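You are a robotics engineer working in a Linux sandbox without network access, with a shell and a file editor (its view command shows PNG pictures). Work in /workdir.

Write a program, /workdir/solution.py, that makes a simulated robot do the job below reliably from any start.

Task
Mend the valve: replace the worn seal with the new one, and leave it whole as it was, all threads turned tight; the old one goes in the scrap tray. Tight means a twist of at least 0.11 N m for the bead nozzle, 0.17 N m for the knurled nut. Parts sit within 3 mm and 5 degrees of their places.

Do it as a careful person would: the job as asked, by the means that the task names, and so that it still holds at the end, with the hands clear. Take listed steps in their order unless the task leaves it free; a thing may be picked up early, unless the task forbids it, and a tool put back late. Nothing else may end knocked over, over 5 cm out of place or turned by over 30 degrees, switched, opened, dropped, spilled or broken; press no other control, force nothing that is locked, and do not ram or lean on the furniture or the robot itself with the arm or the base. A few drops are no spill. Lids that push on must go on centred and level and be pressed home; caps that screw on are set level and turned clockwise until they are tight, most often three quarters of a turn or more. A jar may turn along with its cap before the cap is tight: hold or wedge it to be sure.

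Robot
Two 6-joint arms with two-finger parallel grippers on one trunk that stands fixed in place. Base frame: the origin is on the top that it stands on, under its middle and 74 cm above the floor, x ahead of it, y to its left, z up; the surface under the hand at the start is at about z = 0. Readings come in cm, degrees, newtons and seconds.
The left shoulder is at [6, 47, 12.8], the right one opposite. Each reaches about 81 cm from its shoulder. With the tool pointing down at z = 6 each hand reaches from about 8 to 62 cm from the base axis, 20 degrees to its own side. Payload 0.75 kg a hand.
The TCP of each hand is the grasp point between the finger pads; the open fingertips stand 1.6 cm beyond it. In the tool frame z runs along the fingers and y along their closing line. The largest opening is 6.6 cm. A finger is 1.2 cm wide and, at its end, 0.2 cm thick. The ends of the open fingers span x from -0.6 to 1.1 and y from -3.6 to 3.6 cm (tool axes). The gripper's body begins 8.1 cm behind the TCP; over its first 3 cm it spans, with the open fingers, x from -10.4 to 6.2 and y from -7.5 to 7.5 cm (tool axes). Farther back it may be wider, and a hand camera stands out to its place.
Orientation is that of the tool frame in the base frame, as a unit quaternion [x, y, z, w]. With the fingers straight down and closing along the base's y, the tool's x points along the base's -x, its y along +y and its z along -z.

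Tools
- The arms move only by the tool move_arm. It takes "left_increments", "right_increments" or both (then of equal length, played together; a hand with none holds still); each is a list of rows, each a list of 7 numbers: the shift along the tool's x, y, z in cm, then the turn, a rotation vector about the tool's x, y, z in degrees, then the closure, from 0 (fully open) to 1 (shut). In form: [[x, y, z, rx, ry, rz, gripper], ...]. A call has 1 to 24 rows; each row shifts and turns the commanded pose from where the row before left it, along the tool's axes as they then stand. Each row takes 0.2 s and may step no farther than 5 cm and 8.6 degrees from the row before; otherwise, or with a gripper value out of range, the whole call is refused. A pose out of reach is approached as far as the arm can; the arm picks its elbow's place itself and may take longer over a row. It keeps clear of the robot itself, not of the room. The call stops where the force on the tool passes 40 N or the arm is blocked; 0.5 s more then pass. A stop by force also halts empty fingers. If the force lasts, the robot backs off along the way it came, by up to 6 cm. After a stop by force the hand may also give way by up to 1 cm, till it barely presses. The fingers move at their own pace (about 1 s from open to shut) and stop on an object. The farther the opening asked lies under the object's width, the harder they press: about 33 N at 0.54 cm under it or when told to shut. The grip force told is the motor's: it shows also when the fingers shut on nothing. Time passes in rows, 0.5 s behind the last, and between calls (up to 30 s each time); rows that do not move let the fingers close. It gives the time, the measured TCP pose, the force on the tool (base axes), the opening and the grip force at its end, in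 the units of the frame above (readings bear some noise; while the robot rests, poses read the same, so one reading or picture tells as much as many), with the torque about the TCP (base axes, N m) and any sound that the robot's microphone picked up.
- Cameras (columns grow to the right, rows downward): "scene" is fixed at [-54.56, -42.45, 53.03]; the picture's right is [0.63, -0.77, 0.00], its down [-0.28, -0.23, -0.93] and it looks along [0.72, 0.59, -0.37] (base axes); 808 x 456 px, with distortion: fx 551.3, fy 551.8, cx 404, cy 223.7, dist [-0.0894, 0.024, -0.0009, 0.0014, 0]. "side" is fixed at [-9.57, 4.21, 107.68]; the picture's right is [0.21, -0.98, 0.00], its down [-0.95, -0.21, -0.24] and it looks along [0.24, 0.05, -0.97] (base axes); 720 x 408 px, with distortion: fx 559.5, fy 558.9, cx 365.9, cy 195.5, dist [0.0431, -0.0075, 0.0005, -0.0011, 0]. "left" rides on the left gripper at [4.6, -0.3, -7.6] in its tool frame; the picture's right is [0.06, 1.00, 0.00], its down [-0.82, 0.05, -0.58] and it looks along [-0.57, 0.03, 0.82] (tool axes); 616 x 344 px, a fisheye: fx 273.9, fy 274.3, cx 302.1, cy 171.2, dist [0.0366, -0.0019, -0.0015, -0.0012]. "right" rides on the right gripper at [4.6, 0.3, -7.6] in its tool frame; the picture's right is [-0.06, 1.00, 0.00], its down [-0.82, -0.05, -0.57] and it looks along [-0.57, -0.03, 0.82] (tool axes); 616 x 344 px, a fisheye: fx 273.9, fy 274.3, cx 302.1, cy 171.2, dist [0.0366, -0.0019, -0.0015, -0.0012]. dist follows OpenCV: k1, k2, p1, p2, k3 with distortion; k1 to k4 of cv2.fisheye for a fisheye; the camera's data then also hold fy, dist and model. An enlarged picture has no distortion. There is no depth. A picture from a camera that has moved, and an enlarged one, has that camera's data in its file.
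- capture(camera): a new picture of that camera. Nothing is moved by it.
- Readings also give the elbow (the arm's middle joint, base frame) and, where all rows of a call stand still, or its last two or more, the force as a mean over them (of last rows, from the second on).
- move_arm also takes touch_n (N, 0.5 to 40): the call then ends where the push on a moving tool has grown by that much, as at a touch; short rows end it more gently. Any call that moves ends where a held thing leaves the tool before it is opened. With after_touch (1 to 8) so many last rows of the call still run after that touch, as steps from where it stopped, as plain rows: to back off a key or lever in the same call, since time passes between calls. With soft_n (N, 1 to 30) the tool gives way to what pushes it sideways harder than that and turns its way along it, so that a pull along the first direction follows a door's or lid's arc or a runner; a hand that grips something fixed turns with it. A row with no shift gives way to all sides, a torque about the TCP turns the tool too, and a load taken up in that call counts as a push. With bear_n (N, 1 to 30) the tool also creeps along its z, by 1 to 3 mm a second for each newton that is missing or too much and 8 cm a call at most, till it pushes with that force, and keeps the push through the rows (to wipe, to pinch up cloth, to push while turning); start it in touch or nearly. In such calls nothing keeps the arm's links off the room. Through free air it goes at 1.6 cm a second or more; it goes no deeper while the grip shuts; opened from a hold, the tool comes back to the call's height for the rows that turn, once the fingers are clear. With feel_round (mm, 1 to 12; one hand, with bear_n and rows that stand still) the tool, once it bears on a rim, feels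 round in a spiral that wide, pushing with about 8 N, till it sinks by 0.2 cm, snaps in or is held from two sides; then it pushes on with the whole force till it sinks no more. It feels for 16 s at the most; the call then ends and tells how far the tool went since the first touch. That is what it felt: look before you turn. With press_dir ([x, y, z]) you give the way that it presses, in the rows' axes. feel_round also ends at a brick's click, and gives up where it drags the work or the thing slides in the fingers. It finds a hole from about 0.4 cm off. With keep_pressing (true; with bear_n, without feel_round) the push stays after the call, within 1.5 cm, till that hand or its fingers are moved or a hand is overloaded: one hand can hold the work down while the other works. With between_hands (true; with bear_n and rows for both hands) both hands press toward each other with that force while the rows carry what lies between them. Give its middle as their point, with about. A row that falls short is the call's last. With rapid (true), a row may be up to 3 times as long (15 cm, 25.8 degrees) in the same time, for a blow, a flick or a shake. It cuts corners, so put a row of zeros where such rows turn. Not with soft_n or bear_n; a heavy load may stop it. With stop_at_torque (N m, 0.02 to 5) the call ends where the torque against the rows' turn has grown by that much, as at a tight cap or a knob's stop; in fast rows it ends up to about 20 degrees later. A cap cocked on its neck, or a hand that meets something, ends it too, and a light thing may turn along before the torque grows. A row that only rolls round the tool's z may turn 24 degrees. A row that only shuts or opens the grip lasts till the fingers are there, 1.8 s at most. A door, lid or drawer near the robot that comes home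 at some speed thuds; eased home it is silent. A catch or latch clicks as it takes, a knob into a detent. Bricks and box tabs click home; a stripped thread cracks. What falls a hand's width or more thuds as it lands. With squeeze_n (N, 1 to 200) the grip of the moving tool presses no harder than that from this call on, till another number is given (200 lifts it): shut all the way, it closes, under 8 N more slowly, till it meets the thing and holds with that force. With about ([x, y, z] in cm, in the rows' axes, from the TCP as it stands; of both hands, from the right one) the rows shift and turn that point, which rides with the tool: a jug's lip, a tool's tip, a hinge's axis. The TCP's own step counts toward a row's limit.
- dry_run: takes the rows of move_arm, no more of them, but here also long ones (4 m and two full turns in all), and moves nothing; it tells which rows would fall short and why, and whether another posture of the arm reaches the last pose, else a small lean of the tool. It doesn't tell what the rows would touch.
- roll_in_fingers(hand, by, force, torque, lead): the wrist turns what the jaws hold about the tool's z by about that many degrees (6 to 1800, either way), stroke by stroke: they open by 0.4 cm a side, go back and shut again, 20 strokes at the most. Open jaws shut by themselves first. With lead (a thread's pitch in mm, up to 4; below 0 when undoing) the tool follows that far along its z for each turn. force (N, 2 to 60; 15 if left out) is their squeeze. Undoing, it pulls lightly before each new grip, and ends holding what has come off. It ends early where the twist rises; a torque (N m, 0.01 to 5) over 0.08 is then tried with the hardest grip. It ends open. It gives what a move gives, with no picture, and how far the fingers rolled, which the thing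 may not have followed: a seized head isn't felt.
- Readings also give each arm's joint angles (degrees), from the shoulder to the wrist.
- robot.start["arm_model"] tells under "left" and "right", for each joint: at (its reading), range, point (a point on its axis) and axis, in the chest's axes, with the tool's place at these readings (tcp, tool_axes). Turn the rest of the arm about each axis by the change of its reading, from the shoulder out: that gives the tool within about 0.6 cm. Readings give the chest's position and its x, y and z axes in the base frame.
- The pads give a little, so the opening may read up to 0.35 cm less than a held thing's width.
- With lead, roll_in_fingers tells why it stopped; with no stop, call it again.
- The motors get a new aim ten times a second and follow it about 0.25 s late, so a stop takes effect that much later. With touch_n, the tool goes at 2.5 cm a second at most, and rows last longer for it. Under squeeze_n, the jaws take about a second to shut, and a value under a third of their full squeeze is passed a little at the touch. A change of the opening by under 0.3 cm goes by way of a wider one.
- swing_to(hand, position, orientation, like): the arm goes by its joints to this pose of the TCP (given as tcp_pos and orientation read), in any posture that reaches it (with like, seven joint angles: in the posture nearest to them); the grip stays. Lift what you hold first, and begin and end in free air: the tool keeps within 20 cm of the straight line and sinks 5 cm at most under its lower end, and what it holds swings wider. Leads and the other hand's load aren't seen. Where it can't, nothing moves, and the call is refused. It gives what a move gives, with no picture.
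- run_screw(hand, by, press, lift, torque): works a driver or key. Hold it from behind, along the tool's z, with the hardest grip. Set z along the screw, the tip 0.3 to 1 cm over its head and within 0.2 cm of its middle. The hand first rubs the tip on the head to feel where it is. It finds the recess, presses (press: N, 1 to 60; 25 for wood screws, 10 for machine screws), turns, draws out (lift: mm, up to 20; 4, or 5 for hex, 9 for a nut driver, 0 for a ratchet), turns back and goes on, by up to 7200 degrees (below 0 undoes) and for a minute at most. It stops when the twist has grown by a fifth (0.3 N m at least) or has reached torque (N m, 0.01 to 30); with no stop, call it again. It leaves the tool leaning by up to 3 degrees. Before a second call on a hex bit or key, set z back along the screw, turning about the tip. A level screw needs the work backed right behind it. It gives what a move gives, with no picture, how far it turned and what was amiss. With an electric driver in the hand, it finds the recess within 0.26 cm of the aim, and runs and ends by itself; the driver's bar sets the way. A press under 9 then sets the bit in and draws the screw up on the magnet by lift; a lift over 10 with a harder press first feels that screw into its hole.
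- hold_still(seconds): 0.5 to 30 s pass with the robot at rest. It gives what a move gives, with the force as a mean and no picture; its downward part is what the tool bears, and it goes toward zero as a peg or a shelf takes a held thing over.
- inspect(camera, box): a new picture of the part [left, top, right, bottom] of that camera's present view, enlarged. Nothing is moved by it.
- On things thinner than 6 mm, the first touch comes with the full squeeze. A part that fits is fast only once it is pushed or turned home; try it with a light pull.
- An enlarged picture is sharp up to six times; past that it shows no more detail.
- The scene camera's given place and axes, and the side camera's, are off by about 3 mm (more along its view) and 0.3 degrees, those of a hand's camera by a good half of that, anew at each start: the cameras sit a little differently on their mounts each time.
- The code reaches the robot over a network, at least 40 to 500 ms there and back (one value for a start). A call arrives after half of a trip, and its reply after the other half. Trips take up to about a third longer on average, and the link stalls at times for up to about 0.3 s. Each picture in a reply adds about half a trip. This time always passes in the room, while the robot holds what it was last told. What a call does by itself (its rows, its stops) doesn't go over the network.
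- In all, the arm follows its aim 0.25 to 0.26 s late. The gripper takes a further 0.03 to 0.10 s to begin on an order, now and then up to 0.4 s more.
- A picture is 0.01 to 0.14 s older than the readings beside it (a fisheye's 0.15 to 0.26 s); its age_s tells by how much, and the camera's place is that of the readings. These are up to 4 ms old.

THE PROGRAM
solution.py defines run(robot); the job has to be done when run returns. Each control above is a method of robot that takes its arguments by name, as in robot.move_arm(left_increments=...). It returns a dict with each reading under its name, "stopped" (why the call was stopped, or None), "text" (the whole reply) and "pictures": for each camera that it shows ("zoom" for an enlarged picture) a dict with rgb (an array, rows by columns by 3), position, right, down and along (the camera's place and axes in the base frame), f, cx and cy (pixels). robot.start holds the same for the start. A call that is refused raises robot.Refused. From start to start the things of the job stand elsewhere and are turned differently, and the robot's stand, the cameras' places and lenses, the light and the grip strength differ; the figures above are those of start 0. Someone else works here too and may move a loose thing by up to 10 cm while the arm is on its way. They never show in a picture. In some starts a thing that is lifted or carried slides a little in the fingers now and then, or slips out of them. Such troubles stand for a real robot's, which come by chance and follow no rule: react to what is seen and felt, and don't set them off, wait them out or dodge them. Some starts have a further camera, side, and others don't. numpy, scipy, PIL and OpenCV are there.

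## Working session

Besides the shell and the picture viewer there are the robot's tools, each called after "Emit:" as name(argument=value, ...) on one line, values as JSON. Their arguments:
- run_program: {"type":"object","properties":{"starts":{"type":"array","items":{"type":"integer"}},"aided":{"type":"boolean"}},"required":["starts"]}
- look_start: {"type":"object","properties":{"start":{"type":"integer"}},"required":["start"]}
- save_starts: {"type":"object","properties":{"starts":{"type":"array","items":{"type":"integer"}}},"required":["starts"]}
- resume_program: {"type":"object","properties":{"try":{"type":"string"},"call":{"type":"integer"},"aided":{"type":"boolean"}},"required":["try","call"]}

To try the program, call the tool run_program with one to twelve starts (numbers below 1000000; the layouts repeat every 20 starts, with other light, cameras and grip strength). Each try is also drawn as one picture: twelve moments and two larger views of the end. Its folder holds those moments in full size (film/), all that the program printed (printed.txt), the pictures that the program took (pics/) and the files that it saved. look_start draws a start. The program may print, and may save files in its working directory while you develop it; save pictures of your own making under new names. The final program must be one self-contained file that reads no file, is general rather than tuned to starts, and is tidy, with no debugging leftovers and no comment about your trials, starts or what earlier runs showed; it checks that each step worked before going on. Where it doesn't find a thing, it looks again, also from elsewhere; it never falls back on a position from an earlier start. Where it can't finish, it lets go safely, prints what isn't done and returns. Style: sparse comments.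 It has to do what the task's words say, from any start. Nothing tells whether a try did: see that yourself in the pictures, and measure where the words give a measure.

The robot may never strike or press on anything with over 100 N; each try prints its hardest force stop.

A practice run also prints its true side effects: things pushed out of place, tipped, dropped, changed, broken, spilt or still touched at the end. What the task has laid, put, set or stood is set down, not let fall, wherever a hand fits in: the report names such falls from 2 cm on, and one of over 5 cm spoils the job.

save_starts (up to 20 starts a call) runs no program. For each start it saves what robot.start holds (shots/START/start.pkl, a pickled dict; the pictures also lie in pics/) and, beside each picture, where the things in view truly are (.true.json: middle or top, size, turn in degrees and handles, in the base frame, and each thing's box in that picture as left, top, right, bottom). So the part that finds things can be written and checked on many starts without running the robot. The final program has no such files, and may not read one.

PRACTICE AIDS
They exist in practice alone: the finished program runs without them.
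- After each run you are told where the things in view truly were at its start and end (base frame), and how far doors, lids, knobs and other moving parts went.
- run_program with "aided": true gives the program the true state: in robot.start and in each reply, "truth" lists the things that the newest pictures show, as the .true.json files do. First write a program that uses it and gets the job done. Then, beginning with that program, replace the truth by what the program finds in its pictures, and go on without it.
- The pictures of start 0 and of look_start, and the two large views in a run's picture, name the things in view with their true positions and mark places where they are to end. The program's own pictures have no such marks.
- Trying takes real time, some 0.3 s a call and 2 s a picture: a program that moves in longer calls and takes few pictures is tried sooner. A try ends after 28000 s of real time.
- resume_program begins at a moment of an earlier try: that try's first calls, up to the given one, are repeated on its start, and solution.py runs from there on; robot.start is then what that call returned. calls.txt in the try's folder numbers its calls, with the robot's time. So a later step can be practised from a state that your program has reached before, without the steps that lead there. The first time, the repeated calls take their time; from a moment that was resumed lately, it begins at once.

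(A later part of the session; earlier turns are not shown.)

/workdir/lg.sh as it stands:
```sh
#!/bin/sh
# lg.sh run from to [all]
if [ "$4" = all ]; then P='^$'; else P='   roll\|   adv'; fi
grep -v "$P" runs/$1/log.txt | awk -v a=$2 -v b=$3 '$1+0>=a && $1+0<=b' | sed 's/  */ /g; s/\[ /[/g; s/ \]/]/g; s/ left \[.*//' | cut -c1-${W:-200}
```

```bash
cd /workdir && W=165 ./lg.sh 038_start0 100 135 | grep  "!!!\|spot.*True"; W=165 ./lg.sh 038_start0 470 620 | grep  "!!!\|spot.*True\|STOP"; echo; W=165 ./lg.sh 038_start2 108 165 | grep  "!!!\|spot.*True\|STOP";  W=165 ./lg.sh 038_start2 450 660 | grep  "!!!\|spot.*True\|STOP"
```

```text
 102 212.3 !!!! Trouble: test drop.
 478 927.6 spot worn seal True [0.7, 'sh0.87'] p[10.48 -10.46 -0.02] t[0. -0.] y89.8 tilt 0 exp [10.56 -10.51 0.] TRUE [([10.6, -10.4, 1.0], 26.0, 0)]
 478 927.6 !!!! Trouble: no hand can get at the knurled nut.
 493 973.2 spot knurled nut True 0.59 p[2.9 0.17 2.31] t[-57.1 4.8] y-4.8 tilt 92 exp [3.83 -0.75 0.97] TRUE [([-3.0, 15.0, 1.0], -24.0, 0), ([-38.8, -9.3, 1.0], 31.
 500 1021.4 !!!! Trouble: the knurled nut does not lie as it did.
 541 1166.3 spot knurled nut True 0.73 p[2.95 1.18 2.64] t[-57.2 -2.4] y2.4 tilt 92 exp [3.42 0.37 0.97] TRUE [([-3.0, 15.0, 1.0], -24.0, 0), ([-38.8, -9.3, 1.0], 31
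 545 1198.6 !!!! Trouble: the knurled nut does not lie as it did.
 550 1223.9 STOP stopped in row 6 (right hand): the force on the tool passed its limit at 46 N (the readings are from after the stop); the commanded pose is now the 
 550 1223.9 !!!! Trouble: the right arm was stopped.
 567 1280.1 spot knurled nut True 0.6 p[2.84 1.05 2.22] t[-57. -5.1] y5.2 tilt 92 exp [4.1 2.88 0.97] TRUE [([-3.0, 15.0, 1.0], -24.0, 0), ([-38.8, -9.3, 1.0], 31.0,
 571 1317.2 spot knurled nut True 0.52 p[3.14 0.2 2.07] t[-57.2 -2.9] y2.9 tilt 92 exp [2.84 1.05 2.22] TRUE [([-3.0, 15.0, 1.0], -24.0, 0), ([-38.8, -9.3, 1.0], 31.
 578 1336.5 !!!! Trouble: the knurled nut does not lie as it did.
 610 1445.9 spot knurled nut True 0.59 p[2.9 1.07 2.68] t[-57.3 0.6] y-0.6 tilt 92 exp [4.26 2.16 0.97] TRUE [([-3.0, 15.0, 1.0], -24.0, 0), ([-38.8, -9.3, 1.0], 31.
 614 1483.3 !!!! Trouble: the knurled nut does not lie as it did.

 110 232.0 !!!! Trouble: test drop.
 154 356.3 spot knurled nut True 0.76 p[-3.95 -4.58 10.7] t[54.2 0.8] y1.9 tilt 71 exp [-2.07 -5.57 7.] TRUE [([0.0, 4.6, 13.0], 0.0, 0), ([-172.9, -69.1, -72.7], 11
 159 391.9 !!!! Trouble: the knurled nut does not lie as it did.
 458 927.6 spot worn seal True 0.78 p[6.85 -6.87 -0.01] t[-0. -0.] y89.8 tilt 0 exp [6.62 -6.86 0.] TRUE [([6.8, -6.9, 1.0], 40.0, 0)]
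 458 927.6 !!!! Trouble: no hand can get at the knurled nut.
 468 967.6 spot knurled nut True 0.58 p[-3.11 -0.97 2.14] t[57.2 1.6] y-178.4 tilt 92 exp [-3.24 -2.62 0.97] TRUE [([-6.0, 13.5, 1.0], -15.0, 0), ([-172.9, -69.1, -7
 473 1005.5 !!!! Trouble: the knurled nut does not lie as it did.
 484 1038.1 spot knurled nut True 0.64 p[-3.22 -1.19 2.33] t[57.3 -0.8] y179.2 tilt 92 exp [-3.6 -2.24 0.97] TRUE [([-6.0, 13.5, 1.0], -15.0, 0), ([-172.9, -69.1, -7
 484 1038.1 !!!! Trouble: no hand can get at the knurled nut.
 495 1082.7 spot knurled nut True 0.62 p[-3.12 -0.87 1.9] t[57.2 1.8] y-178.2 tilt 92 exp [-3.52 -2.45 0.97] TRUE [([-6.0, 13.5, 1.0], -15.0, 0), ([-172.9, -69.1, -7
 500 1120.8 !!!! Trouble: the knurled nut does not lie as it did.
 530 1211.8 spot knurled nut True 0.73 p[2.98 -0.28 1.87] t[-57.1 4.3] y-4.3 tilt 92 exp [2.9 0.96 0.97] TRUE [([-6.0, 13.5, 1.0], -15.0, 0), ([-172.9, -69.1, -72.7]
 534 1242.3 !!!! Trouble: the knurled nut does not lie as it did.
 606 1517.5 spot knurled nut True 0.83 p[-6.06 12.6 -0.33] t[2.9 21.9] y85.2 tilt 23 exp [-5.95 14.21 0.] TRUE [([-6.0, 13.5, 1.0], -15.0, 0), ([-172.9, -69.1, -72.7
 610 1538.9 spot knurled nut True 0.8 p[-5.96 13.48 -0.11] t[-0. -0.] y85.2 tilt 0 exp [-6.06 12.6 -0.33] TRUE [([-6.0, 13.5, 1.0], -15.0, 0), ([-172.9, -69.1, -72.7
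 610 1538.9 !!!! Trouble: the knurled nut does not lie as it did.
 620 1566.8 spot knurled nut True 0.82 p[-6.68 13.86 -0.46] t[13.6 -7.8] y-31.4 tilt 16 exp [-5.96 13.48 -0.11] TRUE [([-6.0, 13.5, 1.0], -15.0, 0), ([-172.9, -69.1,
 628 1585.5 spot knurled nut True [0.77, 'sh0.78'] p[-6.24 13.77 -0.3] t[1.9 -5.1] y-32.6 tilt 5 exp [-6.68 13.86 -0.46] TRUE [([-6.0, 13.5, 1.0], -15.0, 0), ([-172.
 654 1621.9 spot knurled nut True [0.78, 'sh0.77'] p[-11.96 3.07 -0.14] t[0. -0.] y-75.2 tilt 0 exp [-11.99 3.02 0.] TRUE [([-12.0, 3.1, 1.0], 105.0, 0), ([-172.9, -
 654 1621.9 !!!! done, real 2748
```

```bash
cd /workdir && ls && wc -l src/*.py && cat mk.sh && cat cfg.py && cat ed.py
```

```text
__pycache__
arm0.py
cal9.pkl
cases_tip.pkl
cfg.py
cfg_cock.py
cfg_droptest.py
dev.py
devlib.py
ed.py
exp.py
expd.py
expg.py
expj.py
final.py
ins.py
lg.sh
lib0.py
mk.sh
mont.py
p1.py
p2.py
pics
pj.py
res0.pkl
res1.pkl
runs
shots
sol_034.py
solution.py
src
src_024
src_026
src_029
src_031
src_034
start0
t1.py
t10.py
t11.py
t12.py
t13.py
t14.py
t15.py
t16.py
t17.py
t18.py
t19.py
t2.py
t20.py
t21.py
t22.py
t23.py
t24.py
t25.py
t26.py
t27.py
t28.py
t29.py
t3.py
t30.out
t30.py
t31.py
t32.py
t33.py
t34.py
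t35.py
t36.py
t4.py
t5.py
t6.py
t7.py
t8.py
t9.py
t_fing.py
t_leaf.py
t_leaf2.py
t_meas.py
tl.py
tools_list.py
truth20.pkl
v
vis0.py
  265 src/a_geo.py
  253 src/b_vis.py
  275 src/c_arm.py
  325 src/d_bench.py
  419 src/e_job.py
 1537 total
#!/bin/sh
cd /workdir
cat src/a_geo.py src/b_vis.py src/c_arm.py src/d_bench.py src/e_job.py > final.py
if [ "$1" = final ]; then cp final.py solution.py; else cat final.py dev.py > solution.py; fi
python3 -m py_compile solution.py && (python3 -m pyflakes final.py 2>/dev/null; wc -l final.py)
(cd /tmp && python3 -c "import runpy;runpy.run_path(\"/workdir/solution.py\");print(\"imports ok\")")
CFG.update(stop=9,verbose=True,tries=8)
_done=set();_R=np.random.default_rng()
def _mishap(job,*a,**k):
    arm=job.arm;part=arm.held
    if part.name in _done: return
    _done.add(part.name)
    if part.long:
        if _R.random()<.5: return
        arm.shift(np.r_[_R.normal(0,.25,2),0,0,0,0]);mode='long'
    else:
        at=lambda z:arm.holding(raised(part.home,z-part.home[2,3]),heading(arm.tool()))
        if part.name=='needle seat' and _R.random()<.75 or _R.random()<.4:
            mode='cock';arm.tare();arm.lower(at(part.entry-.35),.4,6)
            a=_R.uniform(0,6.28);F=pose(*(arm.tool()@arm.grasp)[:3,3]);U=arm.tool()
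            for k in range(8):
                W=F@pose(rx=30*np.cos(a),ry=30*np.sin(a))@inv(F)@U
                if arm.reaches(W,3) and arm.bend(W)>22: break
                a+=.8
            for t in (10,20,30): arm.settle(F@pose(rx=t*np.cos(a),ry=t*np.sin(a))@inv(F)@U,.2)
        else:
            mode='drop';arm.shift(np.r_[_R.normal(0,.45,2),0,0,0,0])
    w=arm.get('gripper_width');arm.release();arm.grip(w+1.5);log('TESTDROP',part.name,mode)
    raise Trouble('test drop')
CFG['late']=lambda:wrapm(Job,'park',None,_mishap)
def sub(f,a,b):
    f='src/'+f+'.py';s=open(f).read();assert s.count(a)==1,(f,a,s.count(a));open(f,'w').write(s.replace(a,b))
def cut(f,a,z,b):
    f='src/'+f+'.py';s=open(f).read();assert s.count(a)==1,(f,a,s.count(a));i=s.index(a);k=s.index(z,i+len(a));open(f,'w').write(s[:i]+b+s[k:])
```

```bash
cd /workdir && cat src/a_geo.py src/b_vis.py
```

```text
"""Replace the worn seal of the valve. Lengths in cm, angles in degrees.

Things are placed in the valve's frame: origin on the table under the needle,
y along the two studs, x away from the robot.
"""
import functools
import itertools

import cv2
import numpy as np
from scipy.optimize import least_squares
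from scipy.spatial.transform import Rotation


# ---------------------------------------------------------------- poses

def pose(x=0., y=0., z=0., rx=0., ry=0., rz=0.):
    T = np.eye(4)
    T[:3, :3] = cv2.Rodrigues(np.radians([rx, ry, rz]).astype(float))[0]
    T[:3, 3] = x, y, z
    return T


def vector(T):
    return np.r_[T[:3, 3], Rotation.from_matrix(T[:3, :3]).as_rotvec(degrees=True)]


def inv(T):
    U = np.eye(4)
    U[:3, :3] = T[:3, :3].T
    U[:3, 3] = -U[:3, :3] @ T[:3, 3]
    return U


def apply(T, P):
    return np.asarray(P, float) @ T[:3, :3].T + T[:3, 3]


def nudged(T, e):
    """T shifted by e[:3] and turned in place by e[3:], along the outer axes."""
    U = pose(*e)
    U[:3, :3] = U[:3, :3] @ T[:3, :3]
    U[:3, 3] += T[:3, 3]
    return U


def raised(T, by):
    return pose(z=by) @ T


def turned(T, by):
    return nudged(T, np.array([0, 0, 0, 0, 0, by]))


def offset(A, B):
    """The nudge that takes B to A."""
    turn = Rotation.from_matrix(A[:3, :3] @ B[:3, :3].T).as_rotvec(degrees=True)
    return np.r_[A[:3, 3] - B[:3, 3], turn]


def down(x, y, z, yaw, lean=0.):
    """Tool pointing down, or leaning so that it points away from its camera."""
    return pose(x, y, z, rz=yaw) @ pose(ry=180 - lean)


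def heading(T):
    return np.degrees(np.arctan2(-T[0, 1], T[1, 1]))


def wrap(a):
    return (a + 180) % 360 - 180


def tilt(T):
    return angle(T[:3, 2], (0, 0, 1))


def angle(a, b):
    return np.degrees(np.arccos(np.clip(np.dot(a, b), -1, 1)))


def grid(*axes):
    return np.array(list(itertools.product(*axes)), float)


def spread(reach, step):
    n = int(round(reach / step))
    return np.array(sorted(np.arange(-n, n + 1) * step, key=abs))


# ---------------------------------------------------------------- shapes

def line(a, b, step):
    d = np.subtract(b, a)
    length = np.linalg.norm(d) + 1e-9
    n = max(1, int(round(length / step)))
    return np.c_[a + np.outer((np.arange(n) + .5) / n, d), np.tile(d / length, (n, 1))]


def circle(x, y, z, r, step):
    a = np.linspace(0, 2 * np.pi, max(16, int(2 * np.pi * r / step)), endpoint=False)
    return np.c_[x + r * np.cos(a), y + r * np.sin(a), z + 0 * a, -np.sin(a), np.cos(a), 0 * a]


class Block:
    """Solid between two rectangles (x0, x1, y0, y1) at the heights z0 and z1."""

    def __init__(self, z0, z1, first, second=None):
        C = self.corners = np.array([(r[i], r[j], z) for r, z in ((first, z0), (second or first, z1))
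                                     for i, j in ((0, 2), (1, 2), (1, 3), (0, 3))], float)
        faces = np.array([(0, 1, 2), (4, 5, 6), (0, 1, 4), (1, 2, 5), (2, 3, 6), (3, 0, 7)])
        A = C[faces[:, 0]]
        N = np.cross(C[faces[:, 1]] - A, C[faces[:, 2]] - A)
        N *= (np.sign(((A - C.mean(0)) * N).sum(1)) / np.linalg.norm(N, axis=1))[:, None]
        self.normals, self.levels = N, (N * A).sum(1)

    def gap(self, P):
        return (P @ self.normals.T - self.levels).max(1)

    def span(self, eye, rays):
        rate = rays @ self.normals.T + 1e-12
        t = (self.levels - self.normals @ eye) / rate
        return np.where(rate < 0, t, -np.inf).max(1), np.where(rate > 0, t, np.inf).min(1)

    def edges(self, eye, step):
        C = self.corners
        return np.vstack([line(C[a], C[b], step) for i in range(4)
                          for a, b in ((i, (i + 1) % 4), (i + 4, (i + 1) % 4 + 4), (i, i + 4))])


class Cone:
    """Solid of revolution with the radius r0 at z0 and r1 at z1."""

    def __init__(self, z0, z1, r0, r1=None, x=0., y=0.):
        self.z0, self.z1, self.r0, self.r1, self.x, self.y = z0, z1, r0, r1 or r0, x, y
        self.slope = (self.r1 - r0) / (z1 - z0)
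        self.corners = self.rims(np.inf)[:, :3]

    def rims(self, step):
        return np.vstack([circle(self.x, self.y, z, r, step)
                          for z, r in ((self.z0, self.r0), (self.z1, self.r1))])

    def aside(self, P):
        return np.hypot(P[:, 0] - self.x, P[:, 1] - self.y) - self.r0 - self.slope * (P[:, 2] - self.z0)

    def gap(self, P):
        return np.maximum(self.aside(P), np.maximum(self.z0 - P[:, 2], P[:, 2] - self.z1))

    def span(self, eye, rays):
        o, r = eye[:2] - (self.x, self.y), self.r0 + self.slope * (eye[2] - self.z0)
        rise = rays[:, 2] + 1e-12
        widen = self.slope * rise
        a = (rays[:, :2] ** 2).sum(1) - widen ** 2 + 1e-12
        b = rays[:, :2] @ o - r * widen
        square = b * b - a * (o @ o - r * r)
        root = np.sqrt(np.maximum(square, 0))
        ends = (self.z0 - eye[2]) / rise, (self.z1 - eye[2]) / rise
        enter = np.where((a > 0) | (widen > 0), (-b - root) / a, -np.inf)
        leave = np.where((a > 0) | (widen < 0), (-b + root) / a, np.inf)
        enter = np.where(square > 0, np.maximum(enter, np.minimum(*ends)), np.inf)
        return enter, np.minimum(leave, np.maximum(*ends))

    def edges(self, eye, step):
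        found = [self.rims(step)]
        o = eye[:2] - (self.x, self.y)
        c = (self.r0 + self.slope * (eye[2] - self.z0)) / (np.linalg.norm(o) + 1e-9)
        if abs(c) < 1:
            for a in np.arctan2(o[1], o[0]) + np.array([-1, 1]) * np.arccos(c):
                found.append(line(*[np.array([self.x + r * np.cos(a), self.y + r * np.sin(a), z])
                                    for z, r in ((self.z0, self.r0), (self.z1, self.r1))], step))
        return np.vstack(found)


class Shape:
    """Solids with holes through them; the extras take room but give no edges to fit."""

    def __init__(self, solids, holes=(), extras=()):
        self.sharp, self.holes, self.solids = solids, holes, [*solids, *extras]
        self.corners = np.vstack([s.corners for s in self.solids])
        self.middle = (self.corners.min(0) + self.corners.max(0)) / 2
        self.radius = np.linalg.norm(self.corners - self.middle, axis=1).max()
        self.points = np.vstack([self.corners] + [s.edges(np.array([0, 0, 99.]), 1.)[:, :3] for s in self.solids])

    def gap(self, P):
        return np.min([s.gap(P) for s in self.solids], axis=0)

    def edges(self, eye, step):
        return np.vstack([s.edges(eye, step) for s in self.sharp] + [h.rims(step) for h in self.holes])

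    def hides(self, eye, P):
        far = np.linalg.norm(P - eye, axis=1)
        rays = (P - eye) / far[:, None]
        behind = np.zeros(len(P), bool)
        for solid in self.solids:
            enter, leave = solid.span(eye, rays)
            i = np.flatnonzero((enter < leave - .02) & (enter > 0) & (enter < far - .04))
            for hole in self.holes:
                ends = [eye + rays[i] * t[i, None] for t in (enter, np.minimum(leave, far))]
                i = i[np.maximum(hole.aside(ends[0]), hole.aside(ends[1])) > .01]
            behind[i] = True
        return behind


def rect(a, b):
    return -a, a, -b, b


STUD = 4.6
STAND = Shape(
    [Block(0, .97, rect(4.94, 8.44)), Cone(.97, 5.5, 2.73), Block(5.5, 7, rect(2.85, 5.76)),
     Cone(7, 10.6, .25)]
    + [Cone(.97, 1.08, .7, x=x, y=y) for x, y in grid((-3.8, 3.8), (-7.3, 7.3))]
    + [c for y in (-STUD, STUD) for c in (Cone(7, 13.1, .3, y=y), Cone(13.1, 13.25, .3, .19, y=y))],
    extras=[Block(1.8, 4.8, (-4.3, -2.6, -.6, .6)), Cone(10.6, 11, .25, .05)])
SEAL = Shape([Cone(0, .53, 1.3), Cone(.53, 1.855, 1.), Cone(1.855, 2, 1., .91)], [Cone(0, 2, .3)])
SEAT = Shape([Cone(0, .15, .89, 1.), Cone(.15, 2.25, 1.), Cone(2.25, 2.4, 1., .89)], [Cone(0, 2.4, .32)])
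NUT = Shape([Cone(0, .77, .72), Cone(.77, 2, 1.235, 1.173)], [Cone(0, 2, .34)])
HOUSING = Shape([Block(0, 3.2, rect(1.975, 5.78))],
                [Cone(.62, 3.2, 1.09)] + [Cone(0, 3.2, .4, y=y) for y in (-STUD, STUD)],
                [Block(1., 2.6, (-3.6, -1.98, -3.7, -2.1))])
PLATE = Shape([Block(0, 1.8, rect(1.98, 5.79)), Cone(1.8, 3.31, 1.046), Cone(3.31, 3.53, 1.046, .8),
               Cone(3.53, 6.83, .8, .35)], [Cone(0, 1.8, .4, y=y) for y in (-STUD, STUD)])
TRAY = Shape([Block(0, .4, rect(5, 6.5))]
             + [Block(.4, 2.5, r) for r in ((-5, -4.6, -6.5, 6.5), (4.6, 5, -6.5, 6.5),
                                            (-4.6, 4.6, -6.5, -6.1), (-4.6, 4.6, 6.1, 6.5))])
LEAFLET = Shape([Block(0, 26.5, (0, 19.3, -21, 21), (14, 14.4, -21, 21))])
POLE = Shape([Cone(0, 10, 4.6), Block(10, 60, (-3, 2.5, -2.5, 2.5), (-14, -2, -5, 5))])
FOOT = Shape([Cone(0, 2, 10.5), Cone(2, 14, 6.2)])
WRIST = Shape([Block(-12, -8.1, rect(2.7, 7.5)), Block(-15, -8.6, (-10.8, 2.7, -2.7, 2.7)),
               Block(-10, -5.8, (2.7, 6.5, -1.7, 1.7)), Block(-22, -12, rect(3.5, 3.5))])


@functools.lru_cache(None)
def fingers(width):
    w = width / 2
    return Shape([Block(-6, 1.6, (-2.6, 2.5, w + .5, w + 4.3), (-.25, .85, w, w + .25)),
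                  Block(-6, 1.6, (-2.6, 2.5, -w - 4.3, -w - .5), (-.25, .85, -w - .25, -w))])


def lowest(shape, T):
    return apply(T, shape.corners)[:, 2].min()


def lying(shape, x, y, z=0., yaw=0., tip=0.):
    """The pose of a shape tipped by this angle, with its middle over x, y and its lowest point at z."""
    T = pose(x, y, rz=yaw) @ pose(ry=tip) @ pose(z=-shape.middle[2])
    return raised(T, z - lowest(shape, T))


def within(point, things):
    return any(shape.gap(apply(inv(T), [point]))[0] < 0 for shape, T in things)


def hidden(point, eye, things):
    return any(shape.hides(apply(inv(T), eye), apply(inv(T), [point]))[0] for shape, T in things)


def clearance(these, those):
    """The least gap between two lists of (shape, pose)."""
    least = np.inf
    for (a, A), (b, B) in itertools.product(these, those):
        between = inv(B) @ A
        if np.linalg.norm(apply(between, a.middle) - b.middle) - a.radius - b.radius < min(least, 5):
            least = min(least, b.gap(apply(between, a.points)).min(), a.gap(apply(inv(between), b.points)).min())
    return least


# ---------------------------------------------------------------- pictures

def ramp(x, zero, one):
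    return np.clip((x - zero) / (one - zero), 0, 1)


# Colours by log red/green, log blue/green and log brightness, each less the table's.
TINTS = {
    'table': lambda r, b, l: ramp(np.hypot(r, b), .11, .06),
    'blue': lambda r, b, l: ramp(b - r, .15, .4),
    'red': lambda r, b, l: ramp(r, .45, .7),
    'green': lambda r, b, l: ramp(-r - b, .5, .9),
    'teal': lambda r, b, l: ramp(np.hypot(r - .02, b + .13), .1, .05),
    'paper': lambda r, b, l: ramp(l, .15, .35) * ramp(r - b, 0, .08),
    'steel': lambda r, b, l: ramp(r - b, .1, .2) * ramp(r - b, .5, .42) * ramp(l, -.9, -.6),
    'black': lambda r, b, l: ramp(r - b, .1, .2) * ramp(r - b, .5, .42) * ramp(l, .2, 0),
    'brown': lambda r, b, l: ramp(r, .17, .23) * ramp(r, .6, .5) * ramp(r + b, -.17, -.11) * ramp(b, -.15, -.2),
    'brass': lambda r, b, l: ramp(r, .08, .15) * ramp(r + b, -.06, -.14),
}


BENCH = grid(range(8, 45, 2), range(-38, 40, 2), [0])


def camera_pose(picture):
    T = pose(*picture['position'])
    T[:3, :3] = Rotation.from_matrix(np.array([picture[k] for k in ('right', 'down', 'along')]).T).as_matrix()
    return T


class View:
    """A picture with its camera's pose, and the (shape, pose) pairs that hide a part of it."""

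    def __init__(self, picture, camera, screens=()):
        self.camera, self.screens = camera, list(screens)
        self.f, self.centre = picture['f'], np.array([picture['cx'], picture['cy']])
        rgb = picture['rgb'].astype(np.float32)
        if picture.get('dist') is not None:
            K = np.array([[self.f, 0, self.centre[0]], [0, self.f, self.centre[1]], [0, 0, 1]])
            rgb = cv2.undistort(rgb, K, np.array(picture['dist'], float))
        self.size = np.array(rgb.shape[1::-1])
        r, g, b = np.moveaxis(np.log(cv2.GaussianBlur(rgb, (0, 0), 1.) + 4), 2, 0)
        self.colour = np.dstack([r - g, b - g, g])
        self.grey = cv2.GaussianBlur(np.sqrt(rgb + 8), (0, 0), .8)
        self.table = self.ridges = self.tool = self.joints = None

    def correct(self, motion):
        """Move the camera so that what seemed displaced by this motion is in its place."""
        back = inv(motion)
        self.camera, self.tool = back @ self.camera, back @ self.tool
        self.screens = [(shape, back @ T) for shape, T in self.screens]

    def project(self, P):
        Q = apply(inv(self.camera), P)
        return Q[..., :2] / np.maximum(Q[..., 2:], .05) * self.f + self.centre

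    def rays(self, uv):
        return np.c_[(uv - self.centre) / self.f, np.ones(len(uv))]

    def onto(self, uv, z):
        rays = self.rays(uv) @ self.camera[:3, :3].T
        return self.camera[:3, 3] + rays * (z - self.camera[2, 3]) / np.minimum(rays[:, 2:], -.05)

    def inside(self, uv):
        return ((uv > 3) & (uv < self.size - 4)).all(-1)

    def read(self, image, P):
        uv = self.project(P)
        u, v = np.moveaxis(np.clip(np.round(uv), 0, self.size - 1).astype(int), -1, 0)
        return image[v, u], self.inside(uv)

    def open_to(self, P, others=()):
        free = self.inside(self.project(P))
        for shape, T in [*self.screens, *others]:
            U = inv(T)
            free[free] = ~shape.hides(apply(U, self.camera[:3, 3]), apply(U, P[free]))
        return free

    def sample_table(self, P, known=None):
        """Take the table's colour from the points P, most of which lie bare."""
        colours = self.read(self.colour, P[self.open_to(P)])[0]
        if known is None:
            blueness = colours[:, 1] - colours[:, 0]
            self.table = np.median(colours[blueness >= np.median(blueness)], 0)
        else:
            alike = colours[np.linalg.norm(colours[:, :2] - known[:2], axis=1) < .08]
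            self.table = np.median(alike, 0) if len(alike) > 10 else known

    def tint(self, name):
        return TINTS[name](*np.moveaxis(self.colour - self.table, 2, 0)).astype(np.float32)

    def mask(self, things, grow=0):
        image = np.zeros(self.size[::-1], np.uint8)
        for shape, T in things:
            for solid in shape.solids:
                P = apply(T, np.vstack([solid.corners, solid.edges(np.array([0, 0, 99.]), 2.)[:, :3]]))
                P = P[apply(inv(self.camera), P)[:, 2] > .5]
                if len(P) > 2:
                    cv2.fillConvexPoly(image, cv2.convexHull(np.round(self.project(P)).astype(np.int32)), 1)
        return cv2.dilate(image, np.ones((2 * grow + 1,) * 2, np.uint8)) > 0

    def patches(self, tint, known):
        """Masks of the patches of this colour that neither the hand nor the known things account for."""
        coloured, covered = self.tint(tint) > .5, self.mask(self.screens, 2)
        strange = coloured & ~covered
        solids = [(Shape([solid]), T) for shape, T in known for solid in shape.solids]
        for solid in sorted(solids, key=lambda s: -apply(s[1], s[0].corners)[:, 2].max()):
            own = self.mask([solid]) & ~covered
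            covered |= own
            if coloured[own].sum() > .3 * own.sum():
                strange &= cv2.dilate(own.astype(np.uint8), np.ones((9, 9), np.uint8)) == 0
        labels = cv2.connectedComponents(cv2.medianBlur(strange.astype(np.uint8), 3))[1]
        return [labels == label + 1 for label in np.flatnonzero(np.bincount(labels.ravel())[1:] > 20)]

    def outline(self, things, others=()):
        """The visible points of the things' edges, with their directions."""
        found = []
        for shape, T in things:
            eye = apply(inv(T), self.camera[:3, 3])
            E = shape.edges(eye, np.clip(7 * np.linalg.norm(eye - shape.middle) / self.f, .12, 1.))
            found.append(np.c_[apply(T, E[:, :3]), E[:, 3:] @ T[:3, :3].T])
        E = np.vstack(found)
        return E[self.open_to(E[:, :3], [*things, *others])]

    def seek(self, things, pivot, nudges, others=()):
        """Which of these motions about the pivot puts the things' edges on the picture's, and how well."""
        if self.ridges is None:
            gx, gy = (cv2.Sobel(self.grey, cv2.CV_32F, *d) / 8 for d in ((1, 0), (0, 1)))
            full = np.sqrt((gx ** 2 + gy ** 2).sum(2))
            self.ridges = np.array([cv2.GaussianBlur(
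                (np.linalg.norm(gx * np.cos(a) + gy * np.sin(a), axis=2) / (full + 1e-3)) ** 8 * full / (full + .3),
                (0, 0), 2.) for a in np.arange(8) * np.pi / 8])
        E = self.outline(things, others)
        if len(E) < 10:
            return np.eye(4), 0.
        E = E[::len(E) // 300 + 1]
        motions = np.tile(np.eye(4), (len(nudges), 1, 1))
        motions[:, :3, :3] = Rotation.from_rotvec(nudges[:, 3:], degrees=True).as_matrix()
        motions[:, :3, 3] = nudges[:, :3]
        motions = pivot @ motions @ inv(pivot)
        scores = []
        for some in np.array_split(motions, len(motions) // 500 + 1):
            uv, ahead = (self.project(P @ some[:, :3, :3].transpose(0, 2, 1) + some[:, None, :3, 3])
                         for P in (E[:, :3], E[:, :3] + .01 * E[:, 3:]))
            d = ahead - uv
            way = np.round(np.arctan2(d[..., 0], -d[..., 1]) * 8 / np.pi).astype(int) % 8
            u, v = np.moveaxis(np.clip(np.round(uv), 0, self.size - 1).astype(int), -1, 0)
            scores.append((self.ridges[way, v, u] * self.inside(uv)).mean(1))
        scores = np.concatenate(scores)
        return motions[scores.argmax()], scores.max()

    def snap(self, uv, normals, width):
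        """How far the nearest edge lies along each normal, and how sure that is."""
        d = np.arange(-np.ceil(2.5 * width + 2), 2.5 * width + 3, .5)
        X = uv[:, None] + normals[:, None] * d[:, None]
        along = normals[:, None, ::-1] * (-1, 1)
        shade = sum(cv2.remap(self.grey, (X + k * along).astype(np.float32), None, cv2.INTER_LINEAR,
                              borderMode=cv2.BORDER_REPLICATE) for k in (-1.5, 0, 1.5)) / 3
        G = np.linalg.norm(shade[:, 2:] - shade[:, :-2], axis=2)
        before, here, after = G[:, :-2], G[:, 1:-1], G[:, 2:]
        peak = (here > before) & (here >= after) & (here > .12)
        d = d[2:-2] + peak * .25 * (before - after) / np.minimum(before - 2 * here + after, -1e-6)
        weight = peak * here / (here + .5) * np.exp(-.5 * (d / width) ** 2)
        total = weight.sum(1)
        return (weight * d).sum(1) / (total + 1e-9), total / (total + .15)

    def fit(self, things, pivot, play, start=np.eye(4), others=(), widths=(4, 3, 2, 1.5, 1, 1)):
        """The motion that lays the things' edges on the picture's, and the share of them that is found.

        play tells how large the motion may be, along and about the pivot's axes.
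        """
        motion = lambda x: pivot @ pose(*x) @ inv(pivot)
        x, stiff = vector(inv(pivot) @ start @ pivot), 1 / np.square(play)
        for width in widths:
            M = motion(x)
            E = self.outline([(shape, M @ T) for shape, T in things], others)
            if len(E) < 10:
                return M, 0.
            P, ahead = apply(inv(M), E[:, :3]), apply(inv(M), E[:, :3] + .01 * E[:, 3:])
            for _ in range(2):
                uv = self.project(apply(motion(x), P))
                normals = (self.project(apply(motion(x), ahead)) - uv)[:, ::-1] * (-1, 1)
                normals /= np.linalg.norm(normals, axis=1)[:, None] + 1e-12
                miss, sure = self.snap(uv, normals, width)
                J = np.array([((self.project(apply(motion(x + d), P)) - uv) * normals).sum(1) / 1e-3
                              for d in np.eye(6) * 1e-3])
                W = J * sure / (1 + width ** 2)
                x = x + np.linalg.solve(W @ J.T + np.diag(stiff), W @ miss - stiff * x)
        return motion(x), sure.mean()

    def fingertips(self, width):
        """The point midway between the open fingertips in the camera's frame, judged by their gap."""
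        P = apply(self.tool, grid(np.arange(0, .7, .1), (-width / 2, width / 2), [1.6]))
        expected = self.project(P)
        seen = expected.copy()
        for reach in (5, 3, 1.5):
            miss = self.snap(seen, np.tile([1., 0], (len(P), 1)), reach)[0]
            seen[:, 0] += np.tile(np.median(miss.reshape(-1, 2), 0), len(P) // 2)
        gap, gap_seen = ((uv[1::2, 0] - uv[::2, 0]).mean() for uv in (expected, seen))
        return self.rays(seen).mean(0) * apply(inv(self.camera), P)[:, 2].mean() * gap / gap_seen

    def share(self, tint, shape, T, others=()):
        """How much of the area within a shape's visible edges has its colour."""
        uv = np.round(self.project(self.outline([(shape, T)], others)[:, :3])).astype(np.int32)
        area = cv2.fillConvexPoly(np.zeros(self.size[::-1], np.uint8), cv2.convexHull(uv), 1) > 0
        area &= ~self.mask(self.screens)
        return self.tint(tint)[area].mean() if area.sum() > 30 else 0.

    def overlap(self, shape, T, others=()):
        """How well a shape's silhouette matches what stands out from the table there, from 0 to 1."""
        area, seen = self.mask([(shape, T)]), ~self.mask(self.screens)
        rim = self.mask([(shape, T)], int(np.sqrt(area.sum()) / 5)) & ~self.mask(others) & ~area
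        filled = 1 - self.tint('table')
        return filled[area & seen].sum() / (filled[rim & seen].sum() + (area & seen).sum() + 1)

    def ring_shades(self, T, radii):
        """Colours along circles about T's z axis."""
        P = np.array([circle(0, 0, 0, 1, .13)[:, :3] * r for r in radii])
        return cv2.remap(self.grey, self.project(apply(T, P)).astype(np.float32), None, cv2.INTER_LINEAR)

    def agreement(self, tint, P, places):
        """For each (x, y, yaw), how much the points P of a thing standing there have a colour."""
        c, s = np.cos(np.radians(places[:, 2:])), np.sin(np.radians(places[:, 2:]))
        Q = np.stack([places[:, :1] + c * P[:, 0] - s * P[:, 1], places[:, 1:2] + s * P[:, 0] + c * P[:, 1],
                      0 * c + P[:, 2]], -1)
        value, inside = self.read(self.tint(tint), Q)
        return (value * inside).mean(1)


def valve_score(view, places):
    plate = grid((-1.2, 1.2), (-5, -3, -1.8, 1.8, 3, 5), (11, 12))
    body = grid((-2, 0, 2), (-2, 0, 2), (2, 3.5))
    base = grid((-4.2, 4.2), (-6, -3, 3, 6), (1,))
    return (view.agreement('blue', plate, places) * (.15 + view.agreement('red', body, places))
            * (.15 + view.agreement('teal', base, places)))


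def leaflet_score(view, places):
    slope = lambda heights, ys: np.array([(z * .53, y, z) for z, y in grid(heights, ys)])
    face = np.vstack([slope((.7, 4, 9, 14, 19, 25), (-20, -14, -7, 0, 7, 14, 20)), slope((.7,), range(-17, 18, 7))])
    around = np.vstack([grid((-.8,), range(-20, 21, 5), (0,)), slope((1, 5, 10, 15), (-22, 22))])
    return view.agreement('paper', face, places) - .6 * view.agreement('paper', around, places)


def best_place(views, score, places, steps):
    """The (x, y, yaw) that suits the pictures best, refined from a grid of these steps."""
    for scale in (.5, .2, 0):
        scores = sum(score(view, places) for view in views)
        best = places[scores.argmax()]
        places = best + scale * grid(*[spread(3, 1)] * 3) * steps
    return best, scores.max()
```

```bash
cd /workdir && cat src/c_arm.py
```

```text
# ---------------------------------------------------------------- arms

class Trouble(Exception):
    """A step did not work."""


OPEN = 6.6
STIFFNESS = 35  # N for each cm that the aim lies under what the tool bears on
PLAY = np.array([.25, 1., .65, .25, .35, .25])  # how far each joint's aim can reverse before the joint follows
NEAR, WIDE = (150, 10, 450, 200), (60, 0, 556, 250)


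class Arm:
    """One arm. Its joints' offsets and its camera's seat are learnt from sightings of the valve."""

    def __init__(self, robot, side):
        self.robot, self.side, self.reply = robot, side, robot.start
        model, chest = robot.start['arm_model'][side], pose(*robot.start['chest position'])
        chest[:3, :3] = np.transpose(robot.start['chest axes'])
        moving = [i for i, (low, high) in enumerate(model['range']) if high > low]
        self.zero, self.limits, points, axes = (np.array(model[k])[moving] for k in ('at', 'range', 'point', 'axis'))
        self.points = apply(chest, points)
        self.axes = axes @ chest[:3, :3].T / np.linalg.norm(axes, axis=1)[:, None]
        self.tip = pose(*apply(chest, model['tcp']))
        self.tip[:3, :3] = Rotation.from_matrix(chest[:3, :3] @ np.transpose(model['tool_axes'])).as_matrix()
        self.yaw = -90 * np.sign(self.points[0, 1])
        self.frame = self.first_frame = np.eye(4)
        self.learnt, self.sightings, self.tips, self.barred = np.zeros(15), [], [], []
        self.lens = self.table = self.held = self.grasp = None
        self.aim, self.closure = self.reading(), 1 - min(self.get('gripper_width') / OPEN, 1)
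        self.idle, self.slack = np.zeros(2), np.zeros(6)

    def get(self, name):
        return self.reply[f'{self.side}_{name}']

    def reading(self):
        T = pose(*self.get('tcp_pos'))
        T[:3, :3] = Rotation.from_quat(self.get('orientation')).as_matrix()
        return T

    # -- kinematics

    def chain(self, q):
        T, axes, points = np.eye(4), [], []
        for axis, point, turn in zip(self.axes, self.points, q - self.zero):
            axes.append(T[:3, :3] @ axis)
            points.append(apply(T, point))
            joint = pose(0, 0, 0, *(axis * turn))
            joint[:3, 3] = point - joint[:3, :3] @ point
            T = T @ joint
        return T @ self.tip, np.array(axes), np.array(points)

    def place(self, q):
        return self.chain(q)[0]

    def joints(self, T, near=None):
        q = self.zero if near is None else near
        for _ in range(40):
            here, axes, points = self.chain(q)
            miss = offset(T, here)
            if abs(miss).max() < 1e-3:
                break
            J = np.c_[np.radians(np.cross(axes, here[:3, 3] - points)), axes]
            change = np.linalg.solve(J @ J.T + 1e-4 * np.eye(6), J @ miss)
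            q = q + change * min(1, 25 / abs(change).max())
        return wrap(q)

    def bend(self, T):
        """How far the elbow is from straight with the tool at T; below zero out of reach."""
        shoulder, elbow, wrist = self.points[[1, 2, 4]]
        stretched = np.linalg.norm(elbow - shoulder) + np.linalg.norm(wrist - elbow)
        share = np.linalg.norm(apply(self.frame @ T @ inv(self.tip), wrist) - shoulder) / stretched
        return 2 * np.degrees(np.arccos(share)) - max(self.learnt[2], 0) if share < 1 else 100 * (1 - share)

    def reaches(self, T, spare=0):
        """Whether the arm gets to T, with so many degrees to spare in its joints and clear of itself."""
        if self.bend(T) < 17 + spare \
                or any((abs(offset(self.frame @ T, U)) < np.repeat([2.5, 20], 3)).all() for U in self.barred):
            return False
        q = self.joints(self.frame @ T) - self.learnt[:6]
        near = 15.5 + 3.5 * ramp(abs(q[5]), 10, 30) * (T[2, 3] < 8)
        return ((q > self.limits[:, 0] + 3 + spare) & (q < self.limits[:, 1] - 3 - spare)).all() \
            and q[2] < 156 and abs(q[3]) < 80 and q[4] > 20 and np.linalg.norm(T[:2, 3] - self.shoulder()) > near

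    def eased(self, T, bend=18):
        """T, leaned away from the shoulder if the arm cannot reach it otherwise."""
        x, y = T[:2, 3] - self.shoulder()
        for lean in np.arange(0, 30, .5):
            U = nudged(T, np.array([0, 0, 0, y, -x, 0]) * lean / np.hypot(x, y))
            if self.bend(U) > bend + min(lean, 6) \
                    and (tilt(T) > 170 or self.joints(self.frame @ U)[4] < self.limits[4, 1] - bend / 2):
                break
        return U

    def between(self, A, B):
        """Poses from A to B, turning the way that the wrist can."""
        out = np.degrees(np.arctan2(*(B[:2, 3] - self.shoulder())[::-1]))
        yaws = [out + wrap(heading(T) - out) for T in (A, B)]
        A, B = (turned(T, -yaw) for T, yaw in zip((A, B), yaws))
        change, turn = offset(B, A), yaws[1] - yaws[0]
        n = int(max(np.linalg.norm(change[:3]) / 2.4, (np.linalg.norm(change[3:]) + abs(turn)) / 7.5)) + 1
        return [self.eased(turned(nudged(A, change * k), yaws[0] + turn * k)) for k in np.arange(1, n + 1) / n]

    def true(self, reading):
        return inv(self.frame) @ self.place(self.joints(reading) + self.learnt[:6])

    def as_read(self, T):
        return self.place(self.joints(self.frame @ T) - self.learnt[:6])

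    def tool(self):
        return self.true(self.reading())

    def shoulder(self):
        return apply(inv(self.frame), self.points[0])[:2]

    def hand(self, T, width=None):
        """The fingers and what they hold."""
        width = self.get('gripper_width') if width is None else width
        return [(fingers(round(width, 1)), T)] + ([(self.held.shape, T @ self.grasp)] if self.held else [])

    def slant(self):
        """The angle between the fingers and the axis of what they hold."""
        return np.degrees(np.arctan2(self.grasp[2, 0], -self.grasp[2, 2]))

    def holding(self, T, yaw=0.):
        """The tool's pose that holds its part at T, a round one turned by the yaw."""
        return turned(T, 0 if self.held.long else yaw) @ inv(self.grasp)

    def release(self):
        part, self.held = self.held, None
        part.last = self.tool() @ self.grasp
        return part

    # -- camera

    def look(self, box=NEAR):
        self.reply = self.robot.hold_still(seconds=.5)
        picture = self.robot.inspect(camera=self.side, box=list(box))['pictures']['zoom']
        if self.lens is None:
            self.lens = inv(self.reading()) @ camera_pose(picture)
        reading = camera_pose(picture) @ inv(self.lens)
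        tool = self.true(reading)
        view = View(picture, tool @ self.lens @ pose(*self.learnt[6:12]), self.hand(tool))
        view.joints, view.tool = self.joints(reading), tool
        view.sample_table(apply(inv(self.frame), BENCH), self.table)
        if self.table is None:
            self.table = view.table
        return view

    def learn(self, view):
        self.sightings = self.sightings[:4] + self.sightings[4:][-7:] + [(view.joints, view.camera)]
        if not self.held and self.get('gripper_width') > 5:
            self.tips.append(view.fingertips(self.get('gripper_width')))
        frame = lambda x: self.first_frame @ pose(x[12], x[13], rz=x[14])
        doubt, tip = np.repeat([3, .15, .3, .2, .7], [6, 2, 1, 3, 3]), np.median(self.tips, 0)

        def misses(x):
            before, after = inv(frame(x) @ pose(z=11)), self.lens @ pose(*x[6:12])
            return np.concatenate([x / doubt, (apply(after, tip)[1:] - (0, 1.6)) / .04] + [
                vector(before @ self.place(q + x[:6]) @ after @ inv(camera) @ pose(z=11)) / np.repeat([.04, .15], 3)
                for q, camera in self.sightings])

        self.learnt = least_squares(misses, self.learnt, loss='soft_l1', f_scale=2, max_nfev=15).x
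        self.frame = frame(self.learnt)

    # -- moves

    def send(self, rows, **options):
        for i in range(0, len(rows), 24):
            some = [[float(x) for x in row] for row in rows[i:i + 24]]
            self.reply = self.robot.move_arm(**{f'{self.side}_increments': some}, **options)
            q = self.joints(self.aim)
            for row in some:
                self.aim, self.closure = self.aim @ pose(*row[:6]), row[6]
                before, q = q, self.joints(self.aim, q)
                self.slack = np.clip(self.slack + wrap(q - before), -PLAY / 2, PLAY / 2)
            stop, text = self.reply['stopped'] or '', self.reply['text']
            barred = 'would meet the robot' in text
            if barred:
                self.barred.append(self.aim)
            if stop or 'out of reach' in text:
                self.aim = self.reading()
            if self.held and ('left the tool' in stop or self.get('gripper_width') < .6 * self.held.width):
                raise Trouble(f'the {self.release().name} slipped out of the fingers')
            if stop or barred:
                raise Trouble(f'the {self.side} arm was stopped')

    def through(self, readings, pace=2.5):
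        rows, A = [], self.aim
        for B in readings:
            change = offset(B, A)
            n = int(max(np.linalg.norm(change[:3]) / pace, np.linalg.norm(change[3:]) / 8)) + 1
            for _ in range(n):
                ahead = nudged(A, change / n)
                rows.append([*vector(inv(A) @ ahead), self.closure])
                A = ahead
        self.send(rows)

    def follow(self, poses):
        self.through([raised(self.as_read(T), .5) for T in poses])

    def shift(self, change, pace=2.5):
        here = self.tool()
        there = self.eased(nudged(here, change), 12)
        turns = wrap(self.joints(self.frame @ there) - self.joints(self.frame @ here))
        turns += .8 * (np.sign(turns) * PLAY / 2 - self.slack) * ramp(abs(turns), .05, .25)
        self.through([self.place(self.joints(self.aim) + turns)], pace)

    def settle(self, T, within=.15):
        for _ in range(8):
            miss = offset(self.eased(T), self.tool())
            if abs(miss[:3]).max() > 5 or abs(miss[3:]).max() > 15:
                self.aim = self.reading()
                raise Trouble(f'the {self.side} arm fell short')
            if np.hypot(*miss[:2]) < within and abs(miss[2]) < 2.5 * within and abs(miss[3:]).max() < 5 * within:
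                break
            self.shift(.8 * miss)

    def load(self):
        """The upward push on the tool and the torque about the fingers' closing line, since the last tare."""
        return np.array([self.get('force')[2], self.reading()[:3, 1] @ self.get('wrist_torque')]) - self.idle

    def tare(self):
        self.idle = self.idle + self.load()

    def advance(self, T, step, play):
        """One step up or down toward T that also steers back to within this play of its line."""
        here = self.tool()
        z = np.clip(T[2, 3], here[2, 3] - step, here[2, 3] + step)
        miss, dead = offset(self.eased(raised(T, z - T[2, 3])), here), play * np.array([1, 1, 0, 5, 5, 5])
        self.shift((miss - np.clip(miss, -dead, dead)) * [.5, .5, 1, .5, .5, .5], max(.2, step / 2))

    def lower(self, T, step=1., push=12, torque=np.inf, play=.03):
        """Sink to T and tare on the way's friction; False where something bears harder than this."""
        loads = []
        for _ in range(int((self.tool()[2, 3] - T[2, 3] + 3) / step) + 8):
            if self.tool()[2, 3] - T[2, 3] < .12:
                self.idle = self.idle + max(loads or [0 * self.idle], key=lambda load: load[0])
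                return True
            self.advance(raised(T, -.05), step, play)
            loads.append(self.load())
            if loads[-1][0] > (1.5 if abs(loads[-1][1]) > torque else push):
                break
        return False

    def lift(self, T, step=.7, pull=15, play=.12):
        """Rise to T; False where the tool is held back."""
        self.tare()
        for _ in range(int((T[2, 3] - self.tool()[2, 3] + 3) / step) + 8):
            before = self.tool()[2, 3]
            if T[2, 3] - before < .3:
                return True
            self.advance(raised(T, .3), step, play)
            if self.load()[0] < -pull and self.tool()[2, 3] - before < step / 2:
                break
        return False

    def wiggle(self, shift, turn, push=np.inf):
        """Circle and roll a little, bearing with no more than about this push."""
        a, relief = np.linspace(0, 2 * np.pi, 17), max(self.load()[0] - push, 0) / STIFFNESS
        way = np.c_[shift * np.cos(a), shift * np.sin(a), 0 * a - relief, 0 * a, 0 * a, turn * np.sin(2 * a)]
        self.send([[*row, self.closure] for row in np.diff(np.vstack([0 * way[0], way, 0 * way[0]]), axis=0)])

    def rolling(self, turn, width, wait=0):
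        """Rows that set the fingers' opening, wait so many rows, and roll clockwise."""
        closure, n = 1 - width / OPEN, int(np.ceil(abs(turn) / 24))
        return [[0] * 6 + [closure]] * wait + [[0] * 5 + [turn / n, closure]] * n

    def grip(self, width=0., squeeze=200):
        self.send([[0] * 6 + [1 - width / OPEN]] * (1 if width else 2), squeeze_n=squeeze)

    def twist(self):
        return self.get('wrist_torque')[2]
```

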